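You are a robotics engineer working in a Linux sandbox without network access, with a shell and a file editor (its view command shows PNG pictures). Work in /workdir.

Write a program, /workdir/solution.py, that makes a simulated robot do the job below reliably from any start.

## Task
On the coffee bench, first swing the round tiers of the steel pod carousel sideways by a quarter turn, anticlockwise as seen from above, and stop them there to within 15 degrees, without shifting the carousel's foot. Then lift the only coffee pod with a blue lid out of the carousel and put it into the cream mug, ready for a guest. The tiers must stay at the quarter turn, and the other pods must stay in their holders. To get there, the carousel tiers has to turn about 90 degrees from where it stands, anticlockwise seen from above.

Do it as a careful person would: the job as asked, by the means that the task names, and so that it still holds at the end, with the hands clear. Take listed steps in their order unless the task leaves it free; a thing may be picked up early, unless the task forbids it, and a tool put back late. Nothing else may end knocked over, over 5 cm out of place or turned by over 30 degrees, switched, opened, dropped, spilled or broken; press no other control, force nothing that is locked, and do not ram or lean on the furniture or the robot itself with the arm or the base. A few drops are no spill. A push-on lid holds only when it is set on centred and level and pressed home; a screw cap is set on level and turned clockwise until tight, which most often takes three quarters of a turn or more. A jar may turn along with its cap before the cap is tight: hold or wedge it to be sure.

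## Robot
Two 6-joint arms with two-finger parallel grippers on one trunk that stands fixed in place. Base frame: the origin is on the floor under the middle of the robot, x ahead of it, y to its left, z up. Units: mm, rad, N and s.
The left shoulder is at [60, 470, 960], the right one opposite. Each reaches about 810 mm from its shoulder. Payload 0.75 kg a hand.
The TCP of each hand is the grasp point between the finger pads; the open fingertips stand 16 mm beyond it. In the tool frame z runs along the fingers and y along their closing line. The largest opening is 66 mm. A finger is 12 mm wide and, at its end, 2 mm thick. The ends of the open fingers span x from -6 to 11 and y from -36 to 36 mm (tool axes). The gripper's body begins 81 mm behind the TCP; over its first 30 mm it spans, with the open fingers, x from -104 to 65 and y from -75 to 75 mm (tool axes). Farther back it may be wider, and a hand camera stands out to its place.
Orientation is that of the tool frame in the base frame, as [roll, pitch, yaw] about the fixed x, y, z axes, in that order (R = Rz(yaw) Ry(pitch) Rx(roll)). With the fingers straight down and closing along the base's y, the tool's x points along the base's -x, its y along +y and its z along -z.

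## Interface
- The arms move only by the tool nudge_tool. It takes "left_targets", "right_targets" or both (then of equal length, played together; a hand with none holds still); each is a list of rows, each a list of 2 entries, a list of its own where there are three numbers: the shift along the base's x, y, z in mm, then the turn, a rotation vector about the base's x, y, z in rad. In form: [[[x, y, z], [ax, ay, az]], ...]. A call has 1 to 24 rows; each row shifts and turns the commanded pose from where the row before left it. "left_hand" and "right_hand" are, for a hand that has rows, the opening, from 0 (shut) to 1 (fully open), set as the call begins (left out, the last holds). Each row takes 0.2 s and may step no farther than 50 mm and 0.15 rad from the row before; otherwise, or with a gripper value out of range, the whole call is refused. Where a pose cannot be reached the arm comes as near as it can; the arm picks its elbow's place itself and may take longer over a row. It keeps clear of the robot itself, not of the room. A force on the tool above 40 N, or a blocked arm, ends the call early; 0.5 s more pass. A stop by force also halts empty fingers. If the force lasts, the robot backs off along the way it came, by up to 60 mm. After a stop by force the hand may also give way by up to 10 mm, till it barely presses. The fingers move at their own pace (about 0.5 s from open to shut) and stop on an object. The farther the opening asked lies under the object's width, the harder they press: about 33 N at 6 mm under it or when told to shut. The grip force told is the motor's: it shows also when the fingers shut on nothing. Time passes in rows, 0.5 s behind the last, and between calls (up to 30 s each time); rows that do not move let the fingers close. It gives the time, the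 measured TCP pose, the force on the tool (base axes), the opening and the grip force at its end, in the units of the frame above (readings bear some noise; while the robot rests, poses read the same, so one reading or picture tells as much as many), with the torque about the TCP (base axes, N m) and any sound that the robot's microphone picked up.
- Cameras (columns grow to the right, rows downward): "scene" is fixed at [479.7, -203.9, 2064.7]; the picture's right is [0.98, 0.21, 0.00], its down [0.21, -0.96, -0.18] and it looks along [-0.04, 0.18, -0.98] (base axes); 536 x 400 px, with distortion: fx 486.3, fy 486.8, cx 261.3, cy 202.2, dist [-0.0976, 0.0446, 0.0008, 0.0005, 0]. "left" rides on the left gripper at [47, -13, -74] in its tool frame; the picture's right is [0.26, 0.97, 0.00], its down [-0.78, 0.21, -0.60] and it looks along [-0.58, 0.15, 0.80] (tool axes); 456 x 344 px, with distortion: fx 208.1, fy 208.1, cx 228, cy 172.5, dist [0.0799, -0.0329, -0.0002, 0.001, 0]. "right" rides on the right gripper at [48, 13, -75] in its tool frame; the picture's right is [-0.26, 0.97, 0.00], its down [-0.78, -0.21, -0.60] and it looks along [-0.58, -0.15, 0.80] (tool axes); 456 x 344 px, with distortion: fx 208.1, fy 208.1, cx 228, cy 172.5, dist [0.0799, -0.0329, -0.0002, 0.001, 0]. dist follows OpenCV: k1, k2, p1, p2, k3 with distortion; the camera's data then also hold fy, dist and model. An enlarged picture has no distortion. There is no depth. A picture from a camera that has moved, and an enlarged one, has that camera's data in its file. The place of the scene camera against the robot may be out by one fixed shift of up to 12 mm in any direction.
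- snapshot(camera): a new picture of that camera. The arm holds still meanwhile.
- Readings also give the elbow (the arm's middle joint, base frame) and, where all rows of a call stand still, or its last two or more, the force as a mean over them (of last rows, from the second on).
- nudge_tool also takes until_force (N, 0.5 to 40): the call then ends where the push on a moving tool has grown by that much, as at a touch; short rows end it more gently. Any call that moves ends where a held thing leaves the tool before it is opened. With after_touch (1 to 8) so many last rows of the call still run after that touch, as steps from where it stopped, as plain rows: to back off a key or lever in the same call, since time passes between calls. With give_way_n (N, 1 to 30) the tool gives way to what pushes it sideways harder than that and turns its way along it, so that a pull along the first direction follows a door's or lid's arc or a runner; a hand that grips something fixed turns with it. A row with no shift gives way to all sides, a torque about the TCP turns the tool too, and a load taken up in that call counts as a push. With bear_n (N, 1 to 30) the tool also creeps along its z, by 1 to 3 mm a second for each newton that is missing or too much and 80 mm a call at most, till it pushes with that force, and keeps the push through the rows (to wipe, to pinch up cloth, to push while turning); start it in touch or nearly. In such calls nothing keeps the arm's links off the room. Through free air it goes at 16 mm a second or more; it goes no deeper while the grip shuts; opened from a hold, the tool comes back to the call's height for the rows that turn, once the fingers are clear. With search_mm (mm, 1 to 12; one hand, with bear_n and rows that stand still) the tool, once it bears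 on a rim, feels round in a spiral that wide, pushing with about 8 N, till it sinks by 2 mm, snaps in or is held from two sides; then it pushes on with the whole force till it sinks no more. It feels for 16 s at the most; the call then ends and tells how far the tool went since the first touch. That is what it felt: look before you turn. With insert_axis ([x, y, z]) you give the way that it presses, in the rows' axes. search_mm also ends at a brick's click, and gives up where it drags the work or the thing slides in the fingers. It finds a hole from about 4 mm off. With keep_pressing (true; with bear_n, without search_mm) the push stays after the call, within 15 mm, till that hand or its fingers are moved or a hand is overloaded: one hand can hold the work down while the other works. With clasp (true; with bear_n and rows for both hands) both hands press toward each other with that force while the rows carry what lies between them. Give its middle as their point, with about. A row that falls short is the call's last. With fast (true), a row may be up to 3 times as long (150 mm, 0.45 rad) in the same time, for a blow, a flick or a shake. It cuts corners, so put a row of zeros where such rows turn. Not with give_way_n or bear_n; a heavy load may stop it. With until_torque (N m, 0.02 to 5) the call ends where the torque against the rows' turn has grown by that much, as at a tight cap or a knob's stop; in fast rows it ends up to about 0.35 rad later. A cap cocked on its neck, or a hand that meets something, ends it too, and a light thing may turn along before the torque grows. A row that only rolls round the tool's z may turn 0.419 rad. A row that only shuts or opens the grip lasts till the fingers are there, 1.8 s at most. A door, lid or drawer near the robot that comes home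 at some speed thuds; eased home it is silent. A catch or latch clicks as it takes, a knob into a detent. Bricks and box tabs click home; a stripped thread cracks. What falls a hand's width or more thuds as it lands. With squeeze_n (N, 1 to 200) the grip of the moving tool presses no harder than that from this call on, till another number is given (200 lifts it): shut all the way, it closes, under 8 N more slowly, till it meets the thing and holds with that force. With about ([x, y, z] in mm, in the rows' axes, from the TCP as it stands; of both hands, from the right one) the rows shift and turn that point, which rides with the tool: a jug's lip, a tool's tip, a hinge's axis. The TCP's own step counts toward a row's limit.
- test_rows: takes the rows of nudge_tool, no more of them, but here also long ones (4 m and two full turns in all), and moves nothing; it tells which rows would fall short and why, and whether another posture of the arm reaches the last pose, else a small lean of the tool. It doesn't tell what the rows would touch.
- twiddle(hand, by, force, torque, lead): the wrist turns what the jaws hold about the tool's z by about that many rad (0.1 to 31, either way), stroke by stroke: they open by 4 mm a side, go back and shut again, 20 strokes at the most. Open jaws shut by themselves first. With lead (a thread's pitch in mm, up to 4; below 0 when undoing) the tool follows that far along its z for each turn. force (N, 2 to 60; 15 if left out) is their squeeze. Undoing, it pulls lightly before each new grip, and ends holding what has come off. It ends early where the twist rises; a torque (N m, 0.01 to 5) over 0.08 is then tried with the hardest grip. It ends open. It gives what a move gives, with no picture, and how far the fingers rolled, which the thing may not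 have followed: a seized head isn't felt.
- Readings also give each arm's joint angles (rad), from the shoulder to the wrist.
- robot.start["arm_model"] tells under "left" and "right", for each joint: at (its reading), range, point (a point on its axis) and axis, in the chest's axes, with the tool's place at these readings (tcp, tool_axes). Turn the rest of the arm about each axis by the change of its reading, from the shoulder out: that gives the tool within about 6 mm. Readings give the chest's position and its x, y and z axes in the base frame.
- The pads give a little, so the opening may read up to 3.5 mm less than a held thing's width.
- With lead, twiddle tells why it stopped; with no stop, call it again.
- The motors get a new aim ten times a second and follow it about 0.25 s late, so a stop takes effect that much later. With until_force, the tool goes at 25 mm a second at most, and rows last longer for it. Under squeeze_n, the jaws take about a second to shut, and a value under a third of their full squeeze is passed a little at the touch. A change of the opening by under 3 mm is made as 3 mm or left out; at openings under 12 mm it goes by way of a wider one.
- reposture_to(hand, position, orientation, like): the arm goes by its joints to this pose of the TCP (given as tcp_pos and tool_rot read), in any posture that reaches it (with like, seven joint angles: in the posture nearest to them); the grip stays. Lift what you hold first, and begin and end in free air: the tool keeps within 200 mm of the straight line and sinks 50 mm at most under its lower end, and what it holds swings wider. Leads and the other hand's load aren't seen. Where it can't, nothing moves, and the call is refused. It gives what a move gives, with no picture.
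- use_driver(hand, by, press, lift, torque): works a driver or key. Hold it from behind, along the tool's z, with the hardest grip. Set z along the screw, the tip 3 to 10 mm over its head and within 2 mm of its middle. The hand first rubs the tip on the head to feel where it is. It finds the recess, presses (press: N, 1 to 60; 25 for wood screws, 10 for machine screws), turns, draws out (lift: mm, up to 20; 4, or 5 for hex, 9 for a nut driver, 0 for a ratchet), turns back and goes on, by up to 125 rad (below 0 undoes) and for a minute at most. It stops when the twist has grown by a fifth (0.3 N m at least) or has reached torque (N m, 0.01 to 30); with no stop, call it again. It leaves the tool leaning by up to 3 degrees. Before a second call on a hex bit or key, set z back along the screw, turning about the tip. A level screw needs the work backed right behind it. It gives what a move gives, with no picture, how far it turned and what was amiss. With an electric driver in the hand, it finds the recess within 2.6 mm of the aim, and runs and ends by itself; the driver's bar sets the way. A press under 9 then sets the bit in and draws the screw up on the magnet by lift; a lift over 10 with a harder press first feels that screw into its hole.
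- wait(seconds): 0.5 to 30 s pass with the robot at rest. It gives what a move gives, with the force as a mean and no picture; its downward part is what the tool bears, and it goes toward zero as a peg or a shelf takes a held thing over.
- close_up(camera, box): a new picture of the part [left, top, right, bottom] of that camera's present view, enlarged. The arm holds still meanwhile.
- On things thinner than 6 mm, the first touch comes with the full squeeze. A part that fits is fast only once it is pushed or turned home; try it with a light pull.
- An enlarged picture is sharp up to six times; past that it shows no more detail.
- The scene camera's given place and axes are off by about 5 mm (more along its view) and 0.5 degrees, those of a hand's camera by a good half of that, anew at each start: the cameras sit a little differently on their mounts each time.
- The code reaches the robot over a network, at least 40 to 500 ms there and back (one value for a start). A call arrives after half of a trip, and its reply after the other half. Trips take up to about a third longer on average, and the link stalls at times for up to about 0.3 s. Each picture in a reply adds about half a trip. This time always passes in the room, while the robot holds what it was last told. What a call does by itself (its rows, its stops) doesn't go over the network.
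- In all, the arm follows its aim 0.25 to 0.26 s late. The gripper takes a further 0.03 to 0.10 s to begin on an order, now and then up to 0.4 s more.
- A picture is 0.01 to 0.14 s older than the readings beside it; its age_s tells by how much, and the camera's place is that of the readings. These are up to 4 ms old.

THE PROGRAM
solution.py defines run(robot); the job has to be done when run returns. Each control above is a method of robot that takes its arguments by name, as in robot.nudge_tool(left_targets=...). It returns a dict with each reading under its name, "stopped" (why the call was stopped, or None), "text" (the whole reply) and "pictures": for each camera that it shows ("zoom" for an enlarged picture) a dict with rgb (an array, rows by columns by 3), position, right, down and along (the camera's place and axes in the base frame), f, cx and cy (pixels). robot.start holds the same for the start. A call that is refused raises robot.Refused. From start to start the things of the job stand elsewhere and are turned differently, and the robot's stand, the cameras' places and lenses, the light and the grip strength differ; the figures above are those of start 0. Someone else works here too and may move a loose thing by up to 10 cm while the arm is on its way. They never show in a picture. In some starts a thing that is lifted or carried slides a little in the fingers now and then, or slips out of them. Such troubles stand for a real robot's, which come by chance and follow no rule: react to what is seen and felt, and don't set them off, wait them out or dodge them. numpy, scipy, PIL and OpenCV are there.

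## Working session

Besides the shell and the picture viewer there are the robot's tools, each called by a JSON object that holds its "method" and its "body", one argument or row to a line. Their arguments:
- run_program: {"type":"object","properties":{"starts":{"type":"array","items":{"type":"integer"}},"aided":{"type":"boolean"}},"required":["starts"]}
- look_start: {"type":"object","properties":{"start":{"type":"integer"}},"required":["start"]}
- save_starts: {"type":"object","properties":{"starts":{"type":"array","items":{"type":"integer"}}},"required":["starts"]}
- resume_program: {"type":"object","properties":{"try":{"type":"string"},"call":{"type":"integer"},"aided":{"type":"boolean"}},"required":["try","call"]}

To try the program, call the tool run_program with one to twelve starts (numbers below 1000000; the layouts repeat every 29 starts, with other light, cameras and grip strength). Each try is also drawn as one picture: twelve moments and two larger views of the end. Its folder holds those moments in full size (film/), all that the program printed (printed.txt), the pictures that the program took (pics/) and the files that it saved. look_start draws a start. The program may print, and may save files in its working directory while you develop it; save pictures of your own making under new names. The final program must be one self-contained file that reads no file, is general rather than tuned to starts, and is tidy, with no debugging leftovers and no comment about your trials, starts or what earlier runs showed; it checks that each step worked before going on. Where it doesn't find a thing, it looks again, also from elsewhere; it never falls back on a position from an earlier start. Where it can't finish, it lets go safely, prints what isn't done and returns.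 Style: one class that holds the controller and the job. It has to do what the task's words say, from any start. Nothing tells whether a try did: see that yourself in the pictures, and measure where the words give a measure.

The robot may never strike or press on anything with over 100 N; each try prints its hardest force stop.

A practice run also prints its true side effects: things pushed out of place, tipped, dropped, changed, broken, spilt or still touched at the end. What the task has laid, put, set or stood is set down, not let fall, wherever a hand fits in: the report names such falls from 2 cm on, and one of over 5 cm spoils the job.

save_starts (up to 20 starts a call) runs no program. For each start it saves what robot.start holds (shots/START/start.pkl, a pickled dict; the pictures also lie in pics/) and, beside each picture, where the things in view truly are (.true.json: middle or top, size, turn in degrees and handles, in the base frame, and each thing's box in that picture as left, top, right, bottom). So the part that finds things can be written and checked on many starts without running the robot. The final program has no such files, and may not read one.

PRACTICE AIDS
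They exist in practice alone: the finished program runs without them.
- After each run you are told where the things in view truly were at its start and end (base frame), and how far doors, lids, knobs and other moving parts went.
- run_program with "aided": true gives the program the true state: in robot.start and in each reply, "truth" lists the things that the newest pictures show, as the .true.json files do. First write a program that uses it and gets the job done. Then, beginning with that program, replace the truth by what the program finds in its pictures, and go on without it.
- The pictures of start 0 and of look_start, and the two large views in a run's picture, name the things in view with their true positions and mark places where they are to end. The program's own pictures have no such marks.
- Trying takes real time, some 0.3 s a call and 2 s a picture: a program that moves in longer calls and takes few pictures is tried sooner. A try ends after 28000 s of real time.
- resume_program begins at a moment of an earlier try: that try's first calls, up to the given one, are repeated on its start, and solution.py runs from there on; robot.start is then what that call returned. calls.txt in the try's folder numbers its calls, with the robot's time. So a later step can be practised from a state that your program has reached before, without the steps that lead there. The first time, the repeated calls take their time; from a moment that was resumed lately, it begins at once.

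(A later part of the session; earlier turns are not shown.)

```bash
cd /workdir && ls . dev runs && cat dev/mk.sh && cat dev/p0_head.py dev/p1_motion.py
```

```text
.:
__pycache__
dev
pics
runs
shots
solution.py
start0

dev:
base.py
jl.py
kin.py
mk.sh
p0_head.py
p1_motion.py
p2_geom.py
p3_see.py
p4_job.py
tail.py
tile.py
util.py

runs:
002_start1
003_start0
004_start0
005_start0
006_start0
007_start0
007_start1
007_start2
008_start1
009_start0
009_start1
009_start3
cd /workdir; cat dev/p[0-9]_*.py > solution.py; [ "$1" = final ] || cat dev/tail.py $1 >> solution.py; python3 -m py_compile solution.py
"""Turn the pod carousel by a quarter turn, then put the blue-lidded pod into the mug.

Lengths are in mm and angles in degrees, except joint angles and rotation vectors (rad).
"""
import cv2
import numpy as np
from scipy.optimize import least_squares
from scipy.spatial.transform import Rotation

UP = np.array([0.0, 0.0, 1.0])
JOINTS = [0, 1, 3, 4, 5, 6]

BENCH_Z = 930.0
TIER_Z = BENCH_Z + 157.0
TIER_PITCH = 66.0
RAIL_Z = TIER_Z + 20.0
RAIL_RADIUS = 83.0
POD_HEIGHT = 44.0
POD_RADIUS = 25.0
LABEL_RADIUS = 18.7
MUG_RIM_Z = BENCH_Z + 95.0
MUG_FLOOR_Z = BENCH_Z + 8.0
MUG_OUTER = 39.0
MUG_INNER = 34.5

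FULL_OPENING = 66.0
FINGERTIP = np.array([0.0, 0.0, 16.0])
FINGER_BELLY = np.array([13.5, 0.0, -14.0])
PINCH = np.array([0.0, 0.0, 2.0])
WRIST = np.array([0.0, 0.0, -200.0])
EASY_REACH = 580.0


class PodJob:
    """The controller and the job."""

    class Trouble(Exception):
        """A step did not work out."""

    def __init__(self, robot):
        self.robot = robot
        self.reading = robot.start
        self.scene = robot.start["pictures"].get("scene") or self.look()
        self.chest = np.array(robot.start["chest position"], float)
        self.models = robot.start["arm_model"]
        self.arm = "left"
        self.lead = {arm: np.zeros(6) for arm in self.models}
        self.lean = {arm: Rotation.identity() for arm in self.models}
        self.offset = {arm: np.zeros(3) for arm in self.models}
        self.mount = {}
        self.aim = {}

    # ------------------------------------------------------------------ arm control

    def read(self, name):
        return np.array(self.reading[f"{self.arm}_{name}"], float)

    def pose(self):
        """Place and attitude of the tool, the attitude corrected by what its camera showed."""
        return self.read("tcp_pos"), self.lean[self.arm] * Rotation.from_euler("xyz", self.read("tool_rot"))

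    @staticmethod
    def attitude(heading, tilt):
        """Fingers raised from straight down by tilt, toward heading; they close along a level line."""
        return Rotation.from_euler("yz", [180 - tilt, heading], degrees=True)

    def shoulder(self, arm=None):
        return self.chest + self.models[arm or self.arm]["point"][1]

    def stretch(self, place, attitude, arm=None):
        return np.linalg.norm(place + attitude.apply(WRIST) - self.shoulder(arm))

    def forward(self, joints):
        """Tool pose and Jacobian at these joint angles."""
        model = self.models[self.arm]
        axes = self.unit(np.array(model["axis"])[JOINTS])
        points = np.array(model["point"])[JOINTS] + self.chest
        swings = Rotation.from_rotvec(axes * (joints - np.array(model["at"])[JOINTS])[:, None]).as_matrix()
        turn, shift = np.eye(3), np.zeros(3)
        for i, swing in enumerate(swings):
            moved = turn @ (points[i] - swing @ points[i])
            axes[i], points[i] = turn @ axes[i], turn @ points[i] + shift
            turn, shift = turn @ swing, shift + moved
        place = turn @ (self.chest + model["tcp"]) + shift
        attitude = self.lean[self.arm] * Rotation.from_matrix(turn @ np.array(model["tool_axes"]).T)
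        return place, attitude, np.vstack([np.cross(axes, place - points).T, 200 * axes.T])

    def inverse(self, place, attitude, joints):
        limits = np.array(self.models[self.arm]["range"])[JOINTS] + [0.03, -0.03]
        limits[2, 0] = 0.35
        for _ in range(60):
            at, turned, jacobian = self.forward(joints)
            error = np.r_[place - at, 200 * (attitude * turned.inv()).as_rotvec()]
            if np.abs(error).max() < 0.02:
                break
            step = np.linalg.solve(jacobian.T @ jacobian + 25 * np.eye(6), jacobian.T @ error)
            joints = np.clip(joints + np.clip(step, -0.3, 0.3), *limits.T)
        if np.abs(error).max() > 3:
            raise self.Trouble(f"the {self.arm} arm cannot reach {np.round(place)}")
        return joints

    def follow(self, poses, **options):
        """Go through the poses, one a row. Each joint is commanded ahead by the play of its friction."""
        joints = anchor = self.inverse(*self.aim[self.arm], self.read("joint angles")[JOINTS])
        lead = wanted = self.lead[self.arm]
        before = self.forward(joints + lead)
        rows = []
        for place, attitude in poses:
            joints = self.inverse(place, attitude, joints)
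            reach = np.linalg.norm((place - self.shoulder())[:2])
            play = np.array([0.0015, 2.9e-5 * reach, 0.006, 0.001, 0.002, 0.001])
            moving = np.abs(joints - anchor) > 0.002
            wanted = np.where(moving, np.sign(joints - anchor) * play, wanted)
            anchor = np.where(moving, joints, anchor)
            lead = wanted
            after = self.forward(joints + lead)
            rows.append([(after[0] - before[0]).tolist(), (after[1] * before[1].inv()).as_rotvec().tolist()])
            before = after
        self.lead[self.arm], self.aim[self.arm] = lead, poses[-1]
        for first in range(0, len(rows), 24):
            self.reading = self.robot.nudge_tool(**{f"{self.arm}_targets": rows[first:first + 24]}, **options)
            if self.reading["stopped"] or "out of reach" in self.reading["text"]:
                self.aim[self.arm] = self.pose()
                return False
        return True

    def glide(self, place, attitude=None, speed=100.0, **options):
        """Move the aim along a straight line; speed in mm/s."""
        start, turned = self.aim[self.arm]
        swing = np.zeros(3) if attitude is None else (attitude * turned.inv()).as_rotvec()
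        length = max(np.linalg.norm(place - start), 250 * np.linalg.norm(swing))
        count = max(1, int(np.ceil(length / (0.2 * speed))))
        return self.follow([(start + (place - start) * t, Rotation.from_rotvec(swing * t) * turned)
                            for t in np.arange(1, count + 1) / count], **options)

    def move(self, place, attitude=None, speed=100.0, within=8.0):
        """Move through free air, and correct until the readings agree."""
        attitude = self.aim[self.arm][1] if attitude is None else attitude
        for _ in range(6):
            self.aim[self.arm] = self.pose()
            self.glide(place, attitude, speed)
            speed = min(speed, 15.0)
            if np.linalg.norm(self.pose()[0] - place) <= within:
                return
        if np.linalg.norm(self.pose()[0] - place) > within + 8:
            raise self.Trouble(f"the {self.arm} hand did not get to {np.round(place)}")

    def set_opening(self, width, squeeze=200):
        self.follow([self.aim[self.arm]], squeeze_n=squeeze,
                    **{f"{self.arm}_hand": float(np.clip(width / FULL_OPENING, 0, 1))})
```

```bash
cd /workdir && cat dev/p2_geom.py dev/p3_see.py
```

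```text
    # ------------------------------------------------------------------ picture geometry

    @staticmethod
    def lens(cam):
        matrix = np.array([[cam["f"], 0, cam["cx"]], [0, cam.get("fy", cam["f"]), cam["cy"]], [0, 0, 1.0]])
        axes = np.array([cam["right"], cam["down"], cam["along"]], float)
        return matrix, np.array(cam.get("dist", np.zeros(5)), float), axes

    def project(self, cam, points):
        matrix, (k1, k2, p1, p2, k3), axes = self.lens(cam)
        local = (np.asarray(points, float) - cam["position"]) @ axes.T
        depth = np.maximum(local[..., 2], 1.0)
        x, y = local[..., 0] / depth, local[..., 1] / depth
        r2 = np.minimum(x * x + y * y, 2.5)
        gain = 1 + r2 * (k1 + r2 * (k2 + r2 * k3))
        u = x * gain + 2 * p1 * x * y + p2 * (r2 + 2 * x * x)
        v = y * gain + p1 * (r2 + 2 * y * y) + 2 * p2 * x * y
        return np.stack([u * matrix[0, 0] + matrix[0, 2], v * matrix[1, 1] + matrix[1, 2]], -1)

    def rays(self, cam, pixels):
        matrix, dist, axes = self.lens(cam)
        flat = cv2.undistortPoints(np.asarray(pixels, float).reshape(-1, 1, 2), matrix, dist)[:, 0]
        return np.c_[flat, np.ones(len(flat))] @ axes

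    def on_plane(self, cam, pixels, z):
        rays = self.rays(cam, pixels)
        return cam["position"] + rays * ((z - cam["position"][2]) / rays[:, 2:])

    @staticmethod
    def sample(image, pixels):
        """Image values at a 2D array of pixels; NaN outside the picture."""
        return cv2.remap(image, pixels.astype(np.float32), None, cv2.INTER_LINEAR,
                         borderMode=cv2.BORDER_CONSTANT, borderValue=[np.nan] * 4)

    @staticmethod
    def level(angle):
        """Level unit vectors at these angles from the base's x."""
        angle = np.radians(angle)
        return np.stack([np.cos(angle), np.sin(angle), np.zeros_like(angle)], -1)

    @staticmethod
    def bearing(vector):
        return np.degrees(np.arctan2(vector[1], vector[0]))

    @staticmethod
    def unit(vector):
        return vector / np.maximum(np.linalg.norm(vector, axis=-1, keepdims=True), 1e-9)

    def ring(self, radius, z, brighter, count=48):
        """Outline of a level circle: per sample its place, tangent and brighter side (0: either)."""
        angles = np.arange(count) * 360.0 / count
        out = self.level(angles)
        return np.stack([radius * out + z * UP, self.level(angles + 90), brighter * out], 1)

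    def line(self, start, end, brighter, count=16):
        start, end = np.array(start, float), np.array(end, float)
        return np.array([[start + (end - start) * t, self.unit(end - start), brighter]
                         for t in (np.arange(count) + 0.5) / count])

    def edge_scores(self, cam, outline, places, blur, contrast):
        """How clearly each sample of the outline lies on an edge, for each place of the outline."""
        image = cv2.GaussianBlur(cam["rgb"].astype(np.float32), (0, 0), 0.6 * blur)
        points = outline[:, 0] + places.mean(0)
        base = self.project(cam, points)
        across = self.unit(self.project(cam, points + 0.1 * outline[:, 1]) - base)[:, ::-1] * [1, -1]
        side = np.sign(((self.project(cam, points + 0.1 * outline[:, 2]) - base) * across).sum(1))
        pixels = self.project(cam, places[:, None] + outline[:, 0])
        step = self.sample(image, pixels + blur * across) - self.sample(image, pixels - blur * across)
        step = np.where(side != 0, side * step.mean(2), np.sqrt((step ** 2).mean(2)))
        return np.nan_to_num(step / (np.abs(step) + contrast))

    def match(self, cam, outline, place, span, axes=None, contrast=20.0):
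        """Shift an outline, coarse to fine, onto the picture's edges. Gives its place and score."""
        view = place - cam["position"]
        if axes is None:
            side = self.unit(np.cross(view, cam["down"]))
            axes = [side, self.unit(np.cross(view, side)), 1.5 * self.unit(view)]
        ticks = np.meshgrid(*[np.arange(-4, 5)] * len(axes))
        grid = np.stack(ticks, -1).reshape(-1, len(axes)) @ np.array(axes, float)
        scale = cam["f"] / (view @ cam["along"])
        step = span / 4
        while True:
            places = place + grid * step
            scores = self.edge_scores(cam, outline, places, max(0.8 * step * scale, 1.5), contrast).mean(1)
            place = places[scores.argmax()]
            if step < 0.2:
                return place, scores.max()
            step /= 2

    # ------------------------------------------------------------------ seeing things

    def look(self):
        self.scene = self.robot.snapshot(camera="scene")["pictures"]["scene"]
        return self.scene

    def enlarge(self, name, cam, place, radius):
        """A close-up that holds a ball of this radius round the place."""
        size = np.array(cam["rgb"].shape[1::-1], float)
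        reach = radius * cam["f"] / ((place - cam["position"]) @ cam["along"])
        half = size / 2 * np.clip(2 * reach / size[1], 1 / 6, 0.95)
        middle = np.clip(self.project(cam, place), half, size - half)
        box = [int(round(edge)) for edge in np.r_[middle - half, middle + half]]
        return self.robot.close_up(camera=name, box=box)["pictures"]["zoom"]

    @staticmethod
    def moved_camera(cam, turn, shift):
        moved = {key: turn.apply(cam[key]) for key in ("position", "right", "down", "along")}
        return {**cam, **moved, "position": moved["position"] + shift}

    def in_tool(self, cam):
        back = Rotation.from_euler("xyz", self.read("tool_rot")).inv()
        return self.moved_camera(cam, back, -back.apply(self.read("tcp_pos")))

    def finger_outline(self):
        half = FULL_OPENING / 2
        return np.vstack([edge for s in (-1, 1) for edge in (
            self.line([8.2, s * (half + 2.9), 0], [13.6, s * (half + 18.2), -30], [1, 0, 0]),
            self.line([-1.5, s * half, 0], [-17.7, s * (half + 4.5), -45], [0, -s, 0]),
            self.line([8.2, s * half, 0], [-1.5, s * half, 0], [0, -s, 0], 8))])

    def calibrate_mount(self):
        """Work out from the open fingers' outline where the hand camera really sits on the tool."""
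        cam = self.in_tool(self.robot.snapshot(camera=self.arm)["pictures"][self.arm])
        near = self.in_tool(self.enlarge(self.arm, cam, np.zeros(3), 45))
        tips, score = self.match(near, self.finger_outline(), FINGERTIP, 9, contrast=60)
        self.mount[self.arm] = {**cam, "position": cam["position"] + FINGERTIP - tips}
        return tips, score

    def hand_view(self, place, radius):
        at, attitude = self.pose()
        cam = self.moved_camera(self.mount[self.arm], attitude, at)
        near = self.enlarge(self.arm, cam, place, radius)
        return {**near, **{key: cam[key] for key in ("position", "right", "down", "along")}}

    def find_label(self, cam, z):
        """Middle of the round blue label if one lies level at this height, else None."""
        rgb = cv2.GaussianBlur(cam["rgb"].astype(np.float32), (0, 0), 0.8)
        blue = rgb[..., 2] - rgb[..., 0]
        gap = 2 * int(4 * cam["f"] / (cam["position"][2] - z)) + 5
        mask = cv2.morphologyEx(((blue > 35) & (blue > 0.28 * rgb[..., 2])).astype(np.uint8),
                                cv2.MORPH_CLOSE, np.ones((gap, gap)))
        best, least = None, 0.4
        for contour in cv2.findContours(mask, cv2.RETR_EXTERNAL, cv2.CHAIN_APPROX_NONE)[0]:
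            hull = self.on_plane(cam, cv2.convexHull(contour), z)[:, :2].astype(np.float32)
            middle, radius = cv2.minEnclosingCircle(hull)
            misfit = abs(radius / LABEL_RADIUS - 1) + 1 - cv2.contourArea(hull) / (np.pi * radius ** 2)
            if misfit < least:
                best, least = np.r_[middle, z], misfit
        return best

    def tier_outline(self):
        return np.vstack([self.ring(RAIL_RADIUS - 2, RAIL_Z - TIER_Z, 0), self.ring(RAIL_RADIUS + 1.5, RAIL_Z - TIER_Z, 0),
                          self.ring(RAIL_RADIUS - 2.5, 0, -1)])

    def find_carousel(self):
        """Middle of the top tier and of the blue lid on it, as the scene camera has them."""
        lid = self.find_label(self.look(), TIER_Z + POD_HEIGHT)
        flat = np.eye(3)[:2]
        hub = self.match(self.scene, self.ring(RAIL_RADIUS - 4, 10, -1), lid - POD_HEIGHT * UP, 64, flat)[0]
        near = self.enlarge("scene", self.scene, hub, 125)
        hub, score = self.match(near, self.tier_outline(), hub, 12, flat)
        return hub, self.find_label(near, lid[2]), score

    def find_mug(self):
        cam = self.look()
        outline = np.vstack([self.ring(MUG_INNER, 0, 1, 24), self.ring(MUG_OUTER, 0, -1, 24)])
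        xs, ys = np.meshgrid(np.arange(250, 800, 4.0), np.arange(-420, 420, 4.0))
        places = np.c_[xs.ravel(), ys.ravel(), np.full(xs.size, MUG_RIM_Z)]
        scores = self.edge_scores(cam, outline, places, 1.0, 20).mean(1)
        place = places[scores.argmax()]
        return self.match(self.enlarge("scene", cam, place, 80), outline, place, 6, np.eye(3)[:2])

    def sight_label(self, cam, guess):
        """Middle and facing direction of the blue label in a hand camera's close-up, or None."""
        rgb = cv2.GaussianBlur(cam["rgb"].astype(np.float32), (0, 0), 1.2)
        blue = rgb[..., 2] - rgb[..., 0]
        rows, columns = np.indices(blue.shape)
        u, v = self.project(cam, guess)
        reach = 45 * cam["f"] / ((guess - cam["position"]) @ cam["along"])
        around = np.hypot(columns - u, rows - v) < reach
        high, low = np.percentile(blue[around], [99, 30])
        mask = around & (blue > (high + low) / 2)
        hull = np.zeros(blue.shape, np.uint8)
        cv2.fillConvexPoly(hull, cv2.convexHull(cv2.findNonZero(mask.astype(np.uint8))), 1)
        border = cv2.findContours(hull, cv2.RETR_EXTERNAL, cv2.CHAIN_APPROX_NONE)[0][0][:, 0].astype(float)
        rays = [self.rays(cam, border + step) for step in ([0, 0], [0.1, 0], [0, 0.1])]

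        def misfit(x):
            normal, to_middle = np.r_[x[3:], 1], x[:3] - cam["position"]
            radii = [np.linalg.norm(r * ((to_middle @ normal) / (r @ normal))[:, None] - to_middle, axis=1)
                     for r in rays]
            return 0.1 * (radii[0] - LABEL_RADIUS) / np.hypot(radii[1] - radii[0], radii[2] - radii[0])

        (_, _), radius = cv2.minEnclosingCircle(border.astype(np.float32))
        first = cam["position"] + rays[0].mean(0) * LABEL_RADIUS * cam["f"] / radius
        fit = least_squares(misfit, np.r_[first, 0, 0], loss="soft_l1", x_scale=[1, 1, 1, 0.01, 0.01])
        return fit.x[:3], self.unit(np.r_[fit.x[3:], 1]), np.abs(fit.fun).mean(), high, low
```

```bash
cd /workdir && cat dev/p4_job.py dev/tail.py dev/util.py dev/tile.py; cat /tmp/exp.py
```

```text
    # ------------------------------------------------------------------ the job

    def stroke_pose(self, hub, angle, height, arm=None):
        touch = hub + RAIL_RADIUS * self.level(angle) + (RAIL_Z + 2 - TIER_Z + height) * UP
        heading = np.clip(self.bearing(touch - self.shoulder(arm)), -20, 40)
        attitude = self.attitude(heading, 75)
        return touch - attitude.apply(FINGER_BELLY), attitude

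    def use(self, arm):
        self.arm = arm
        self.aim[arm] = self.pose()

    def work(self):
        hub, lid, _ = self.find_carousel()
        mug, _ = self.find_mug()
        self.use("left")
        self.move(hub + [-230, 30, 100], self.attitude(-20, 45))
        self.calibrate_mount()
        self.sight_label(self.hand_view(lid, 50), lid)
        self.move(hub + [-120, 10, 110], self.attitude(-15, 55))
        self.calibrate_mount()
        self.hand_view(hub, 120)
        seen, up = self.sight_label(self.hand_view(lid, 50), lid)[:2]
        fix = Rotation.from_rotvec(np.cross(up, UP))
        self.lean[self.arm] = fix * self.lean[self.arm]
        at = self.pose()[0]
        self.offset[self.arm] = at + fix.apply(seen - at) - lid
        self.note('offset', self.offset[self.arm])
        zero = self.bearing(lid - hub)
        for _ in range(3):
            left = 92 - (self.bearing(lid - hub) - zero)
            if left < 4:
                break
            centre = hub + self.offset[self.arm]
            first = max(175, self.bearing(lid - hub) + 70)
            self.set_opening(0)
            self.move(*self.stroke_pose(centre, first, 45))
            self.move(*self.stroke_pose(centre, first, 15), speed=30, within=3)
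            height = 15
            z0 = self.pose()[0][2] - self.aim[self.arm][0][2]
            while height > -25:
                height -= 3
                self.glide(*self.stroke_pose(centre, first, height), speed=15)
                if self.pose()[0][2] - self.aim[self.arm][0][2] - z0 > 6:
                    break
            sweep = min(left + 2, 50)
            self.follow([self.stroke_pose(centre, first + a, height) for a in np.linspace(0, sweep, int(sweep / 2.2) + 2)[1:]])
            self.glide(*self.stroke_pose(centre, first + sweep, 45), speed=40)
            hub, lid, _ = self.find_carousel()
        pod = lid + self.offset[self.arm]
        self.move(pod + [-90, -20, 50], self.attitude(0, 50))
        self.set_opening(66)
        for d, t in (([-70, 0, 50], 50), ([-30, 0, 40], 55), ([-20, 0, 35], 60)):
            self.move(pod + d, self.attitude(0, t), speed=50)
            seen, up = self.sight_label(self.hand_view(pod - 10 * UP, 50), pod)[:2]
        pod = seen
        attitude = self.attitude(0, 60)
        self.move(pod - attitude.apply(PINCH), attitude, speed=25, within=1.5)
        self.hand_view(pod - 10 * UP, 50)
        self.set_opening(0, 10)
        self.set_opening(0, 10)
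        self.hand_view(pod - 10 * UP, 50)
        self.move(self.pose()[0] + 40 * UP, speed=40)
        self.hand_view(pod + 30 * UP, 50)
        self.move(self.pose()[0] + [-90, -40, 0])
        mug, _ = self.find_mug()
        goal = mug + self.offset[self.arm]
        attitude = self.attitude(self.bearing(goal - self.shoulder()), 60)
        self.move(goal + 65 * UP - attitude.apply(PINCH), attitude, within=2)
        self.hand_view(goal + 25 * UP, 70)
        self.find_label(self.enlarge("scene", self.scene, mug, 80), MUG_RIM_Z + 65)
        self.move(goal + 15 * UP - attitude.apply(PINCH), attitude, speed=25, within=2)
        self.hand_view(goal, 60)
        self.enlarge("scene", self.scene, mug, 80)
        self.set_opening(60)
        self.move(goal + 75 * UP - attitude.apply(PINCH), attitude, speed=40)
        self.enlarge("scene", self.scene, mug, 80)


def run(robot):
    PodJob(robot).work()


import pickle, traceback
np.set_printoptions(precision=1, suppress=True, linewidth=250)
LOG = open('log.txt', 'w')
def fmt(x):
    if isinstance(x, dict): return 'cam' if 'rgb' in x else '{' + ' '.join(f'{k}:{fmt(v)}' for k, v in x.items()) + '}'
    if isinstance(x, Rotation):
        z = x.apply([0, 0, 1.]); y = x.apply([0, 1., 0])
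        return 'h%.0f/t%.0f/r%.0f' % (np.degrees(np.arctan2(-y[0], y[1])), np.degrees(np.arccos(-z[2])), np.degrees(np.arcsin(y[2])))
    if isinstance(x, np.ndarray) and x.ndim == 1 and len(x) < 8: return '[' + ' '.join(('%.3f' if np.abs(x).max() <= 1.001 else '%.1f') % v for v in x) + ']'
    if isinstance(x, np.ndarray) and x.ndim: return 'arr'
    if isinstance(x, (tuple, list)): return '(' + ' '.join(fmt(v) for v in x) + ')'
    if isinstance(x, (float, np.floating, np.ndarray)): return '%.2f' % x
    return str(x)
def note(*a): print(*[fmt(x) for x in a], file=LOG, flush=True)
class Spy:
    def __init__(s, r): s._r = r; s.start = r.start; s.Refused = r.Refused; s.n = 0; s.T = {}; s.see(r.start)
    def see(s, r):
        for t in r.get('truth', []):
            n = t['name']
            if n in ('carousel tiers', 'pod carousel', 'mug') or (n == 'coffee pod' and abs(t['centre'][2] - 977) > 2):
                v = (t['centre'], t.get('now', t.get('tilt')))
                if n == 'mug': v = (np.round(np.array(t['centre']) - 19 * PodJob.level(t['yaw'])).tolist(), t['tilt'])
                if s.T.get(n) != v: s.T[n] = v; note('      TRUE', n, str(v))
    def __getattr__(s, k):
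        def f(**a):
            r = getattr(s._r, k)(**a); s.n += 1
            if k == 'nudge_tool':
                h = 'left' if 'left_targets' in a else 'right'; j = s.job
                extra = [l for l in r['text'].split('\n') if not l.startswith(('left_', 'right_', 'time', 'chest', 'left joints', 'right joints'))]
                note(f'  #{s.n} t{r["time"]:.0f}', h[0], len(a[h + '_targets']), np.array(r[h + '_tcp_pos']), 'e', r[h + '_tcp_pos'] - j.aim[h][0] + 1e-3, j.aim[h][1], 'F%.0f' % np.linalg.norm(r[h + '_wrist_force']), 'w%.1f/%.0f' % (r[h + '_grip_width'], r[h + '_gripper_force']), r['stopped'] or '', *extra)
            s.see(r)
            return r
        return f
def wrap(name):
    f = getattr(PodJob, name)
    def g(self, *a, **k):
        r = f(self, *a, **k)
        if name in ('hand_view', 'enlarge', 'look'):
            if name != 'enlarge' or a[0] == 'scene':
                pickle.dump(dict(cam=r, args=a[-2:], pose=self.pose(), T=dict(self.robot.T), arm=self.arm, width=self.read('grip_width')), open(f'{name}_{self.robot.n:03d}.pkl', 'wb'))
        else: note(f'#{self.robot.n}', name, '->', r)
        return r
    setattr(PodJob, name, g)
for n in list(vars(PodJob)):
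    if n.startswith(('find_', 'sight_', 'calibrate', 'plan_', 'hand_view', 'enlarge', 'look', 'measure')): wrap(n)
PodJob.note = staticmethod(note)
def run(robot):
    spy = Spy(robot); spy.job = job = PodJob(spy)
    try: job.work()
    except Exception:
        note(traceback.format_exc()); raise
import json,pickle,glob,numpy as np,cv2
np.set_printoptions(precision=2,suppress=True,linewidth=200)
def build():
    return ''.join(open(f).read() for f in sorted(glob.glob('/workdir/dev/p[0-9]_*.py')))
G={};exec(build(),G);globals().update({k:v for k,v in G.items() if not k.startswith('__')})
J=PodJob.__new__(PodJob)
def load(f):
    f=f.replace('.png','')
    c={k:(np.array(v) if isinstance(v,list) else v) for k,v in json.load(open(f+'.json')).items()};c['rgb']=cv2.imread(f+'.png')[:,:,::-1].copy();return c
def start(s): return pickle.load(open(f'/workdir/shots/{s}/start.pkl','rb'))
def truth(s):
    T={}
    for t in json.load(open(f'/workdir/shots/{s}/pics/000_scene.true.json'))['things']: T.setdefault(t['name'],t)
    m=T['mug'];mug=np.array(m['centre'])-19*J.level(m['yaw']);mug[2]=1025
    return np.array(T['carousel tiers']['pivot']),np.array(T['coffee pod']['centre'])+[0,0,22],mug
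def draw(c,P,im=None,col=(0,0,255),sc=1):
    if im is None: im=cv2.resize(c['rgb'][:,:,::-1],None,fx=sc,fy=sc,interpolation=cv2.INTER_CUBIC)
    for u in J.project(c,P): cv2.circle(im,(int(round((u[0]+.5)*sc-.5)),int(round((u[1]+.5)*sc-.5))),1,col,-1)
    return im
def tile(ims,n,out='/workdir/pics/t.png'):
    H=max(i.shape[0] for i in ims);W=max(i.shape[1] for i in ims)
    o=np.zeros(((len(ims)+n-1)//n*H,n*W,3),np.uint8)
    for k,i in enumerate(ims):o[k//n*H:k//n*H+i.shape[0],k%n*W:k%n*W+i.shape[1]]=i
    cv2.imwrite(out,o)
import sys,cv2,numpy as np
out=sys.argv[1];n=int(sys.argv[2]);sc=float(sys.argv[3]);fs=sys.argv[4:]
ims=[cv2.imread(f) for f in fs]
ims=[cv2.resize(i,None,fx=sc,fy=sc,interpolation=cv2.INTER_CUBIC if sc>1 else cv2.INTER_AREA) for i in ims]
H=max(i.shape[0] for i in ims);W=max(i.shape[1] for i in ims)
rows=(len(ims)+n-1)//n
o=np.zeros((rows*H,n*W,3),np.uint8)
for k,i in enumerate(ims):
    y,x=k//n*H,k%n*W
    o[y:y+i.shape[0],x:x+i.shape[1]]=i
    p=fs[k].split('/')
    cv2.putText(o,(p[-3] if len(p)>2 else '')+' '+p[-1][:-4],(x+3,y+14),0,0.45,(0,255,255),1)
cv2.imwrite(out,o)

def stroke_pose(self, hub, angle, height, arm=None, r=0):
    touch = hub + (RAIL_RADIUS+r) * self.level(angle) + (RAIL_Z + 2 - TIER_Z + height) * UP
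    s = 1 if (arm or self.arm)=='left' else -1
    attitude = self.attitude(-20 if s>0 else 40, 70)*Rotation.from_euler('z',s*20,degrees=True)
    return touch - attitude.apply([13.2,-s*17.2,-12]), attitude
PodJob.stroke_pose=stroke_pose
def work(self):
    hub, lid, _ = self.find_carousel()
    arm=min(('left','right'),key=lambda a:max(self.stretch(*self.stroke_pose(hub,x,40,a),a) for x in(175,225)))
    self.use(arm)
    h=-15 if arm=='left' else 45
    self.move(hub -230*self.level(h)+100*UP, self.attitude(h, 45))
    self.move(hub -120*self.level(h)+105*UP, self.attitude(h, 55))
    self.calibrate_mount()
    seen, up = self.sight_label(self.hand_view(lid, 50), lid)[:2]
    fix = Rotation.from_rotvec(np.cross(up, UP))
    self.lean[self.arm] = fix * self.lean[self.arm]
    at = self.pose()[0]
    centre=hub+ at + fix.apply(seen - at) - lid
    note('offset',centre-hub)
    self.set_opening(0)
    for press,r in((1.5,0),(3,0),(3,-8),(3,8),(5,-8),(5,8),(7,-8)):
        first=190
        self.move(*self.stroke_pose(centre, first, 40))
        self.move(*self.stroke_pose(centre, first, 15), speed=30, within=4)
        height = 15;E=[]
        while height > -20:
            height -= 1.5
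            self.glide(*self.stroke_pose(centre, first, height), speed=15)
            E.append(self.pose()[0][2] - self.aim[self.arm][0][2])
            if len(E)>3 and E[-1]-np.median(E[-9:-1])>max(press,2.5):break
        note('EXP E',*np.round(E,1).astype(str),'height',height)
        height+=E[-1]-np.median(E[-9:-1])-press
        self.follow([self.stroke_pose(centre, first + a*16, height,r=r*a) for a in np.linspace(0, 1, 9)[1:]])
        note('EXP err',self.pose()[0]-self.aim[self.arm][0],self.pose()[0][2])
        self.glide(*self.stroke_pose(centre, first + 16, 40), speed=40)
        note('EXP',press,r,str(self.robot.T['carousel tiers']))
PodJob.work=work
```

```bash
cd /workdir && ls runs/009_start0 runs/009_start0/pics runs/008_start1 runs/008_start1/pics runs/008_start1/film; cat runs/009_start0/log.txt | head -30
```

```text
runs/008_start1:
calls.txt
enlarge_002.pkl
enlarge_004.pkl
enlarge_030.pkl
enlarge_048.pkl
enlarge_066.pkl
enlarge_070.pkl
enlarge_073.pkl
enlarge_076.pkl
film
film.png
hand_view_008.pkl
hand_view_012.pkl
hand_view_013.pkl
hand_view_052.pkl
hand_view_054.pkl
hand_view_056.pkl
hand_view_058.pkl
hand_view_061.pkl
hand_view_063.pkl
hand_view_069.pkl
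hand_view_072.pkl
log.txt
look_001.pkl
look_003.pkl
look_029.pkl
look_047.pkl
look_065.pkl
pics
printed.txt
solution.py

runs/008_start1/film:
00_0s.png
01_1s.png
02_12s.png
03_18s.png
04_32s.png
05_40s.png
06_50s.png
07_59s.png
08_72s.png
09_78s.png
10_87s.png
11_96s.png

runs/008_start1/pics:
000_left.json
000_left.png
000_right.json
000_right.png
000_scene.json
000_scene.png
001_scene.json
001_scene.png
002_zoom.json
002_zoom.png
003_scene.json
003_scene.png
004_zoom.json
004_zoom.png
006_left.json
006_left.png
007_zoom.json
007_zoom.png
008_zoom.json
008_zoom.png
011_left.json
011_left.png
012_zoom.json
012_zoom.png
013_zoom.json
013_zoom.png
014_zoom.json
014_zoom.png
034_scene.json
034_scene.png
035_zoom.json
035_zoom.png
056_scene.json
056_scene.png
057_zoom.json
057_zoom.png
062_zoom.json
062_zoom.png
064_zoom.json
064_zoom.png
066_zoom.json
066_zoom.png
069_zoom.json
069_zoom.png
072_zoom.json
072_zoom.png
075_zoom.json
075_zoom.png
077_scene.json
077_scene.png
078_zoom.json
078_zoom.png
082_zoom.json
082_zoom.png
083_zoom.json
083_zoom.png
085_zoom.json
085_zoom.png
086_zoom.json
086_zoom.png
090_zoom.json
090_zoom.png

runs/009_start0:
calls.txt
enlarge_002.pkl
film
film.png
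hand_view_008.pkl
log.txt
look_001.pkl
pics
printed.txt
solution.py

runs/009_start0/pics:
000_left.json
000_left.png
000_right.json
000_right.png
000_scene.json
000_scene.png
001_scene.json
001_scene.png
002_zoom.json
002_zoom.png
007_right.json
007_right.png
008_zoom.json
008_zoom.png
009_zoom.json
009_zoom.png
      TRUE carousel tiers ([620.0, 15.0, 1019.0], 0.0)
      TRUE coffee pod ([650.0, 61.0, 1109.0], 0)
      TRUE mug ([509.0, -138.0, 977.0], 0)
#1 find_label -> [638.0 50.3 1131.0]
#2 find_label -> [638.4 49.8 1131.0]
#2 find_carousel -> ([608.0 3.3 1087.0] [638.4 49.8 1131.0] 0.52)
  #3 t6 r 18 [446.6 -159.4 1176.5] e [1.2 -0.1 -10.5] h45/t45/r0 F18 w66.0/0 
      TRUE pod carousel ([620.0, 15.0, 1037.0], 0)
  #4 t8 r 4 [446.6 -156.4 1186.4] e [1.2 2.9 -0.6] h45/t45/r0 F8 w66.0/0 
  #5 t10 r 6 [523.0 -84.6 1186.2] e [-0.2 -3.0 -5.8] h45/t55/r0 F24 w66.0/0 
#7 calibrate_mount -> ([-0.8 1.5 19.4] 0.37)
#8 sight_label -> ([568.8 -27.8 1159.9] [-0.503 0.318 0.804] 7.71 55.26 7.14)
offset [-83.2 -69.0 28.7]
  #9 t14 r 1 [523.8 -82.6 1188.7] e [0.6 -1.0 -3.3] h45/t55/r0 F18 w0.0/26 
  #10 t17 r 13 [464.1 -75.2 1194.4] e [0.1 2.5 3.6] h47/t70/r-19 F17 w0.0/26 
  #11 t19 r 5 [462.7 -79.0 1166.0] e [-1.3 -1.3 0.2] h47/t70/r-19 F16 w0.0/26 
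  #12 t20 r 1 [462.9 -79.3 1165.7] e [-1.1 -1.6 1.4] h47/t70/r-19 F16 w0.0/26 
  #13 t21 r 1 [462.6 -79.3 1165.5] e [-1.4 -1.6 2.7] h47/t70/r-19 F14 w0.0/26 
  #14 t22 r 1 [462.4 -79.6 1164.3] e [-1.6 -1.9 3.0] h47/t70/r-19 F16 w0.0/26 
  #15 t24 r 1 [461.9 -80.0 1162.9] e [-2.1 -2.3 3.1] h47/t70/r-19 F15 w0.0/25 
  #16 t25 r 1 [461.6 -80.0 1162.7] e [-2.4 -2.3 4.4] h47/t70/r-19 F15 w0.0/26 
  #17 t26 r 1 [461.2 -80.4 1161.8] e [-2.8 -2.7 5.0] h47/t70/r-19 F13 w0.0/25 
  #18 t27 r 1 [461.3 -80.8 1160.5] e [-2.7 -3.1 5.2] h47/t70/r-19 F12 w0.0/26 
  #19 t28 r 1 [461.2 -80.8 1161.1] e [-2.8 -3.1 7.3] h47/t70/r-19 F11 w0.0/25 
EXP E 1.4 2.7 3.0 3.1 4.4 5.0 5.2 7.3 height 3.00
  #20 t31 r 8 [470.0 -100.8 1156.7] e [-1.1 -1.1 0.2] h47/t70/r-19 F17 w0.0/26 
EXP err [-1.1 -1.1 0.2] 1156.70
  #21 t33 r 5 [471.6 -102.8 1188.8] e [0.5 -3.1 -2.0] h47/t70/r-19 F8 w0.0/26 
EXP 1.50 0 ([620.0, 15.0, 1019.0], 0.0)
  #22 t34 r 2 [462.1 -76.1 1189.6] e [-1.9 1.6 -1.2] h47/t70/r-19 F14 w0.0/26 
```

View /workdir/start0/pics/000_scene.png

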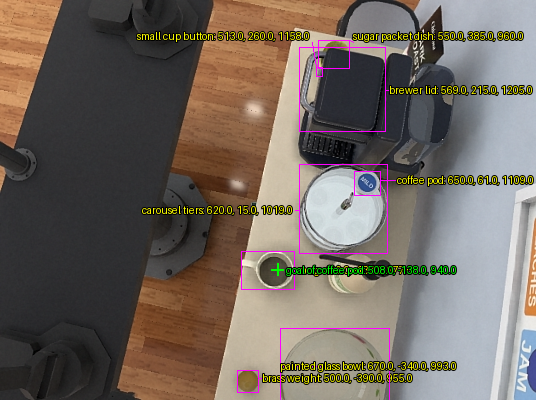

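```bash
cd /workdir && python3 dev/tile.py pics/t.png 3 1 runs/009_start0/pics/007_right.png runs/009_start0/pics/008_zoom.png runs/009_start0/pics/009_zoom.png runs/008_start1/pics/011_left.png runs/008_start1/pics/013_zoom.png runs/008_start1/pics/014_zoom.png
```

```text
(no output)
```

View /workdir/pics/t.png

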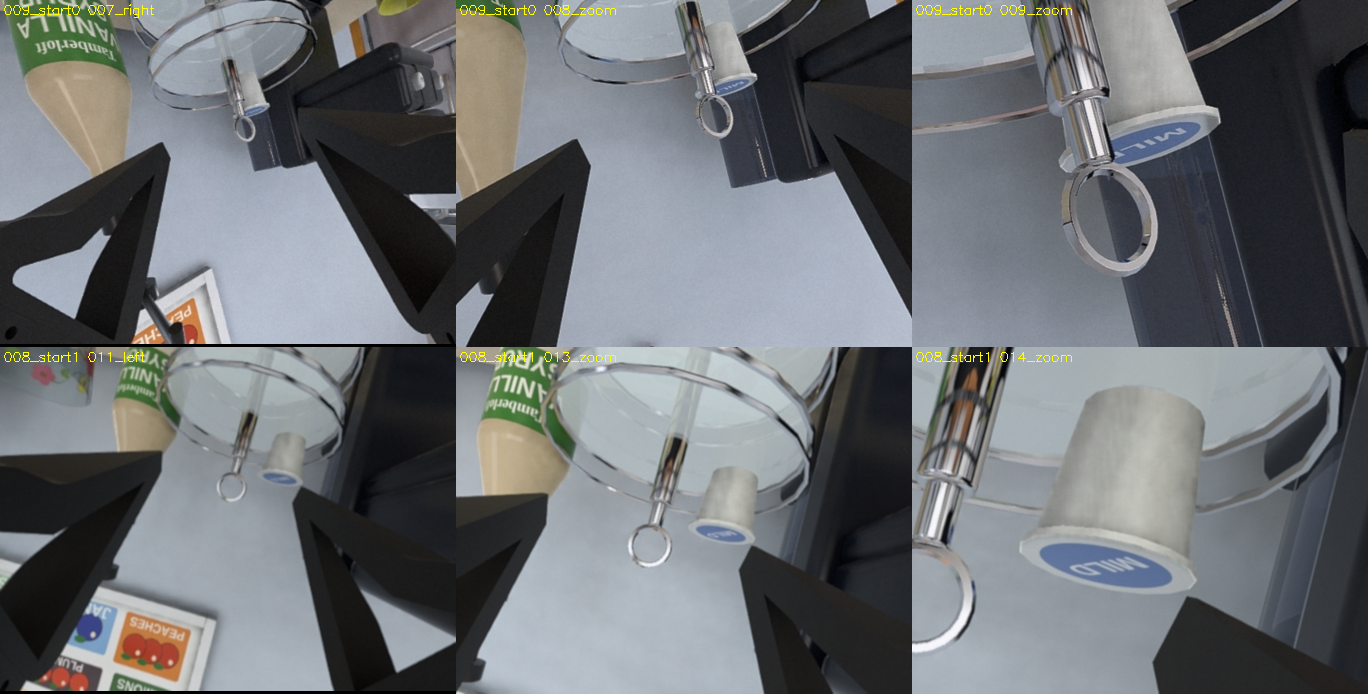

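```bash
cd /workdir && P=runs/008_start1/pics; python3 dev/tile.py pics/t.png 3 1 $P/062_zoom.png $P/066_zoom.png $P/069_zoom.png $P/075_zoom.png $P/082_zoom.png $P/085_zoom.png $P/083_zoom.png $P/086_zoom.png $P/090_zoom.png; grep -v "^  #" runs/008_start1/log.txt | cut -c1-150 | grep -v "TRUE carousel tiers"
```

```text
      TRUE coffee pod ([600.0, 161.0, 1109.0], 0)
      TRUE mug ([454.0, -17.0, 977.0], 0)
#1 find_label -> [602.2 159.6 1131.0]
#2 find_label -> [602.9 159.5 1131.0]
#2 find_carousel -> ([571.6 112.2 1087.0] [602.9 159.5 1131.0] 0.49)
#4 find_mug -> ([458.8 -18.5 1025.0] 0.61)
      TRUE pod carousel ([570.0, 115.0, 1037.0], 0)
#7 calibrate_mount -> ([2.0 0.8 17.0] 0.36)
#8 sight_label -> ([603.8 148.4 1152.6] [-0.058 -0.017 0.998] 0.27 49.62 3.99)
#11 calibrate_mount -> ([2.2 1.0 16.3] 0.48)
#13 sight_label -> ([600.3 151.6 1146.7] [-0.055 -0.033 0.998] 0.25 59.22 1.03)
offset [-5.5 -9.6 6.6]
      TRUE coffee pod ([562.0, 167.0, 1109.0], 0)
      TRUE pod carousel ([576.0, 115.0, 1037.0], 0)
      TRUE pod carousel ([577.0, 115.0, 1037.0], 0)
#29 find_label -> [565.2 165.2 1131.0]
#30 find_label -> [565.9 165.2 1131.0]
#30 find_carousel -> ([578.3 116.2 1087.0] [565.9 165.2 1131.0] 0.47)
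      TRUE coffee pod ([529.0, 140.0, 1109.0], 0)
#47 find_label -> [531.9 137.8 1131.0]
#48 find_label -> [532.7 137.8 1131.0]
#48 find_carousel -> ([582.2 115.4 1087.0] [532.7 137.8 1131.0] 0.46)
#52 sight_label -> ([526.8 131.0 1138.2] [0.011 -0.002 1.000] 0.23 60.35 3.81)
#54 sight_label -> ([524.8 130.4 1138.8] [0.010 -0.002 1.000] 0.26 56.53 5.13)
#56 sight_label -> ([523.8 129.3 1139.0] [0.010 -0.001 1.000] 0.25 44.04 2.97)
      TRUE coffee pod ([529.0, 142.0, 1109.0], 0)
      TRUE coffee pod ([529.0, 140.0, 1148.0], 1)
      TRUE coffee pod ([529.0, 139.0, 1148.0], 1)
      TRUE coffee pod ([440.0, 97.0, 1145.0], 2)
      TRUE coffee pod ([439.0, 97.0, 1146.0], 2)
#66 find_mug -> ([458.9 -18.3 1025.0] 0.60)
      TRUE coffee pod ([457.0, -13.0, 1069.0], 3)
      TRUE coffee pod ([460.0, -19.0, 1070.0], 2)
#70 find_label -> [467.1 -21.0 1090.0]
      TRUE coffee pod ([461.0, -16.0, 1021.0], 2)
      TRUE coffee pod ([456.0, -21.0, 959.0], 0)
```

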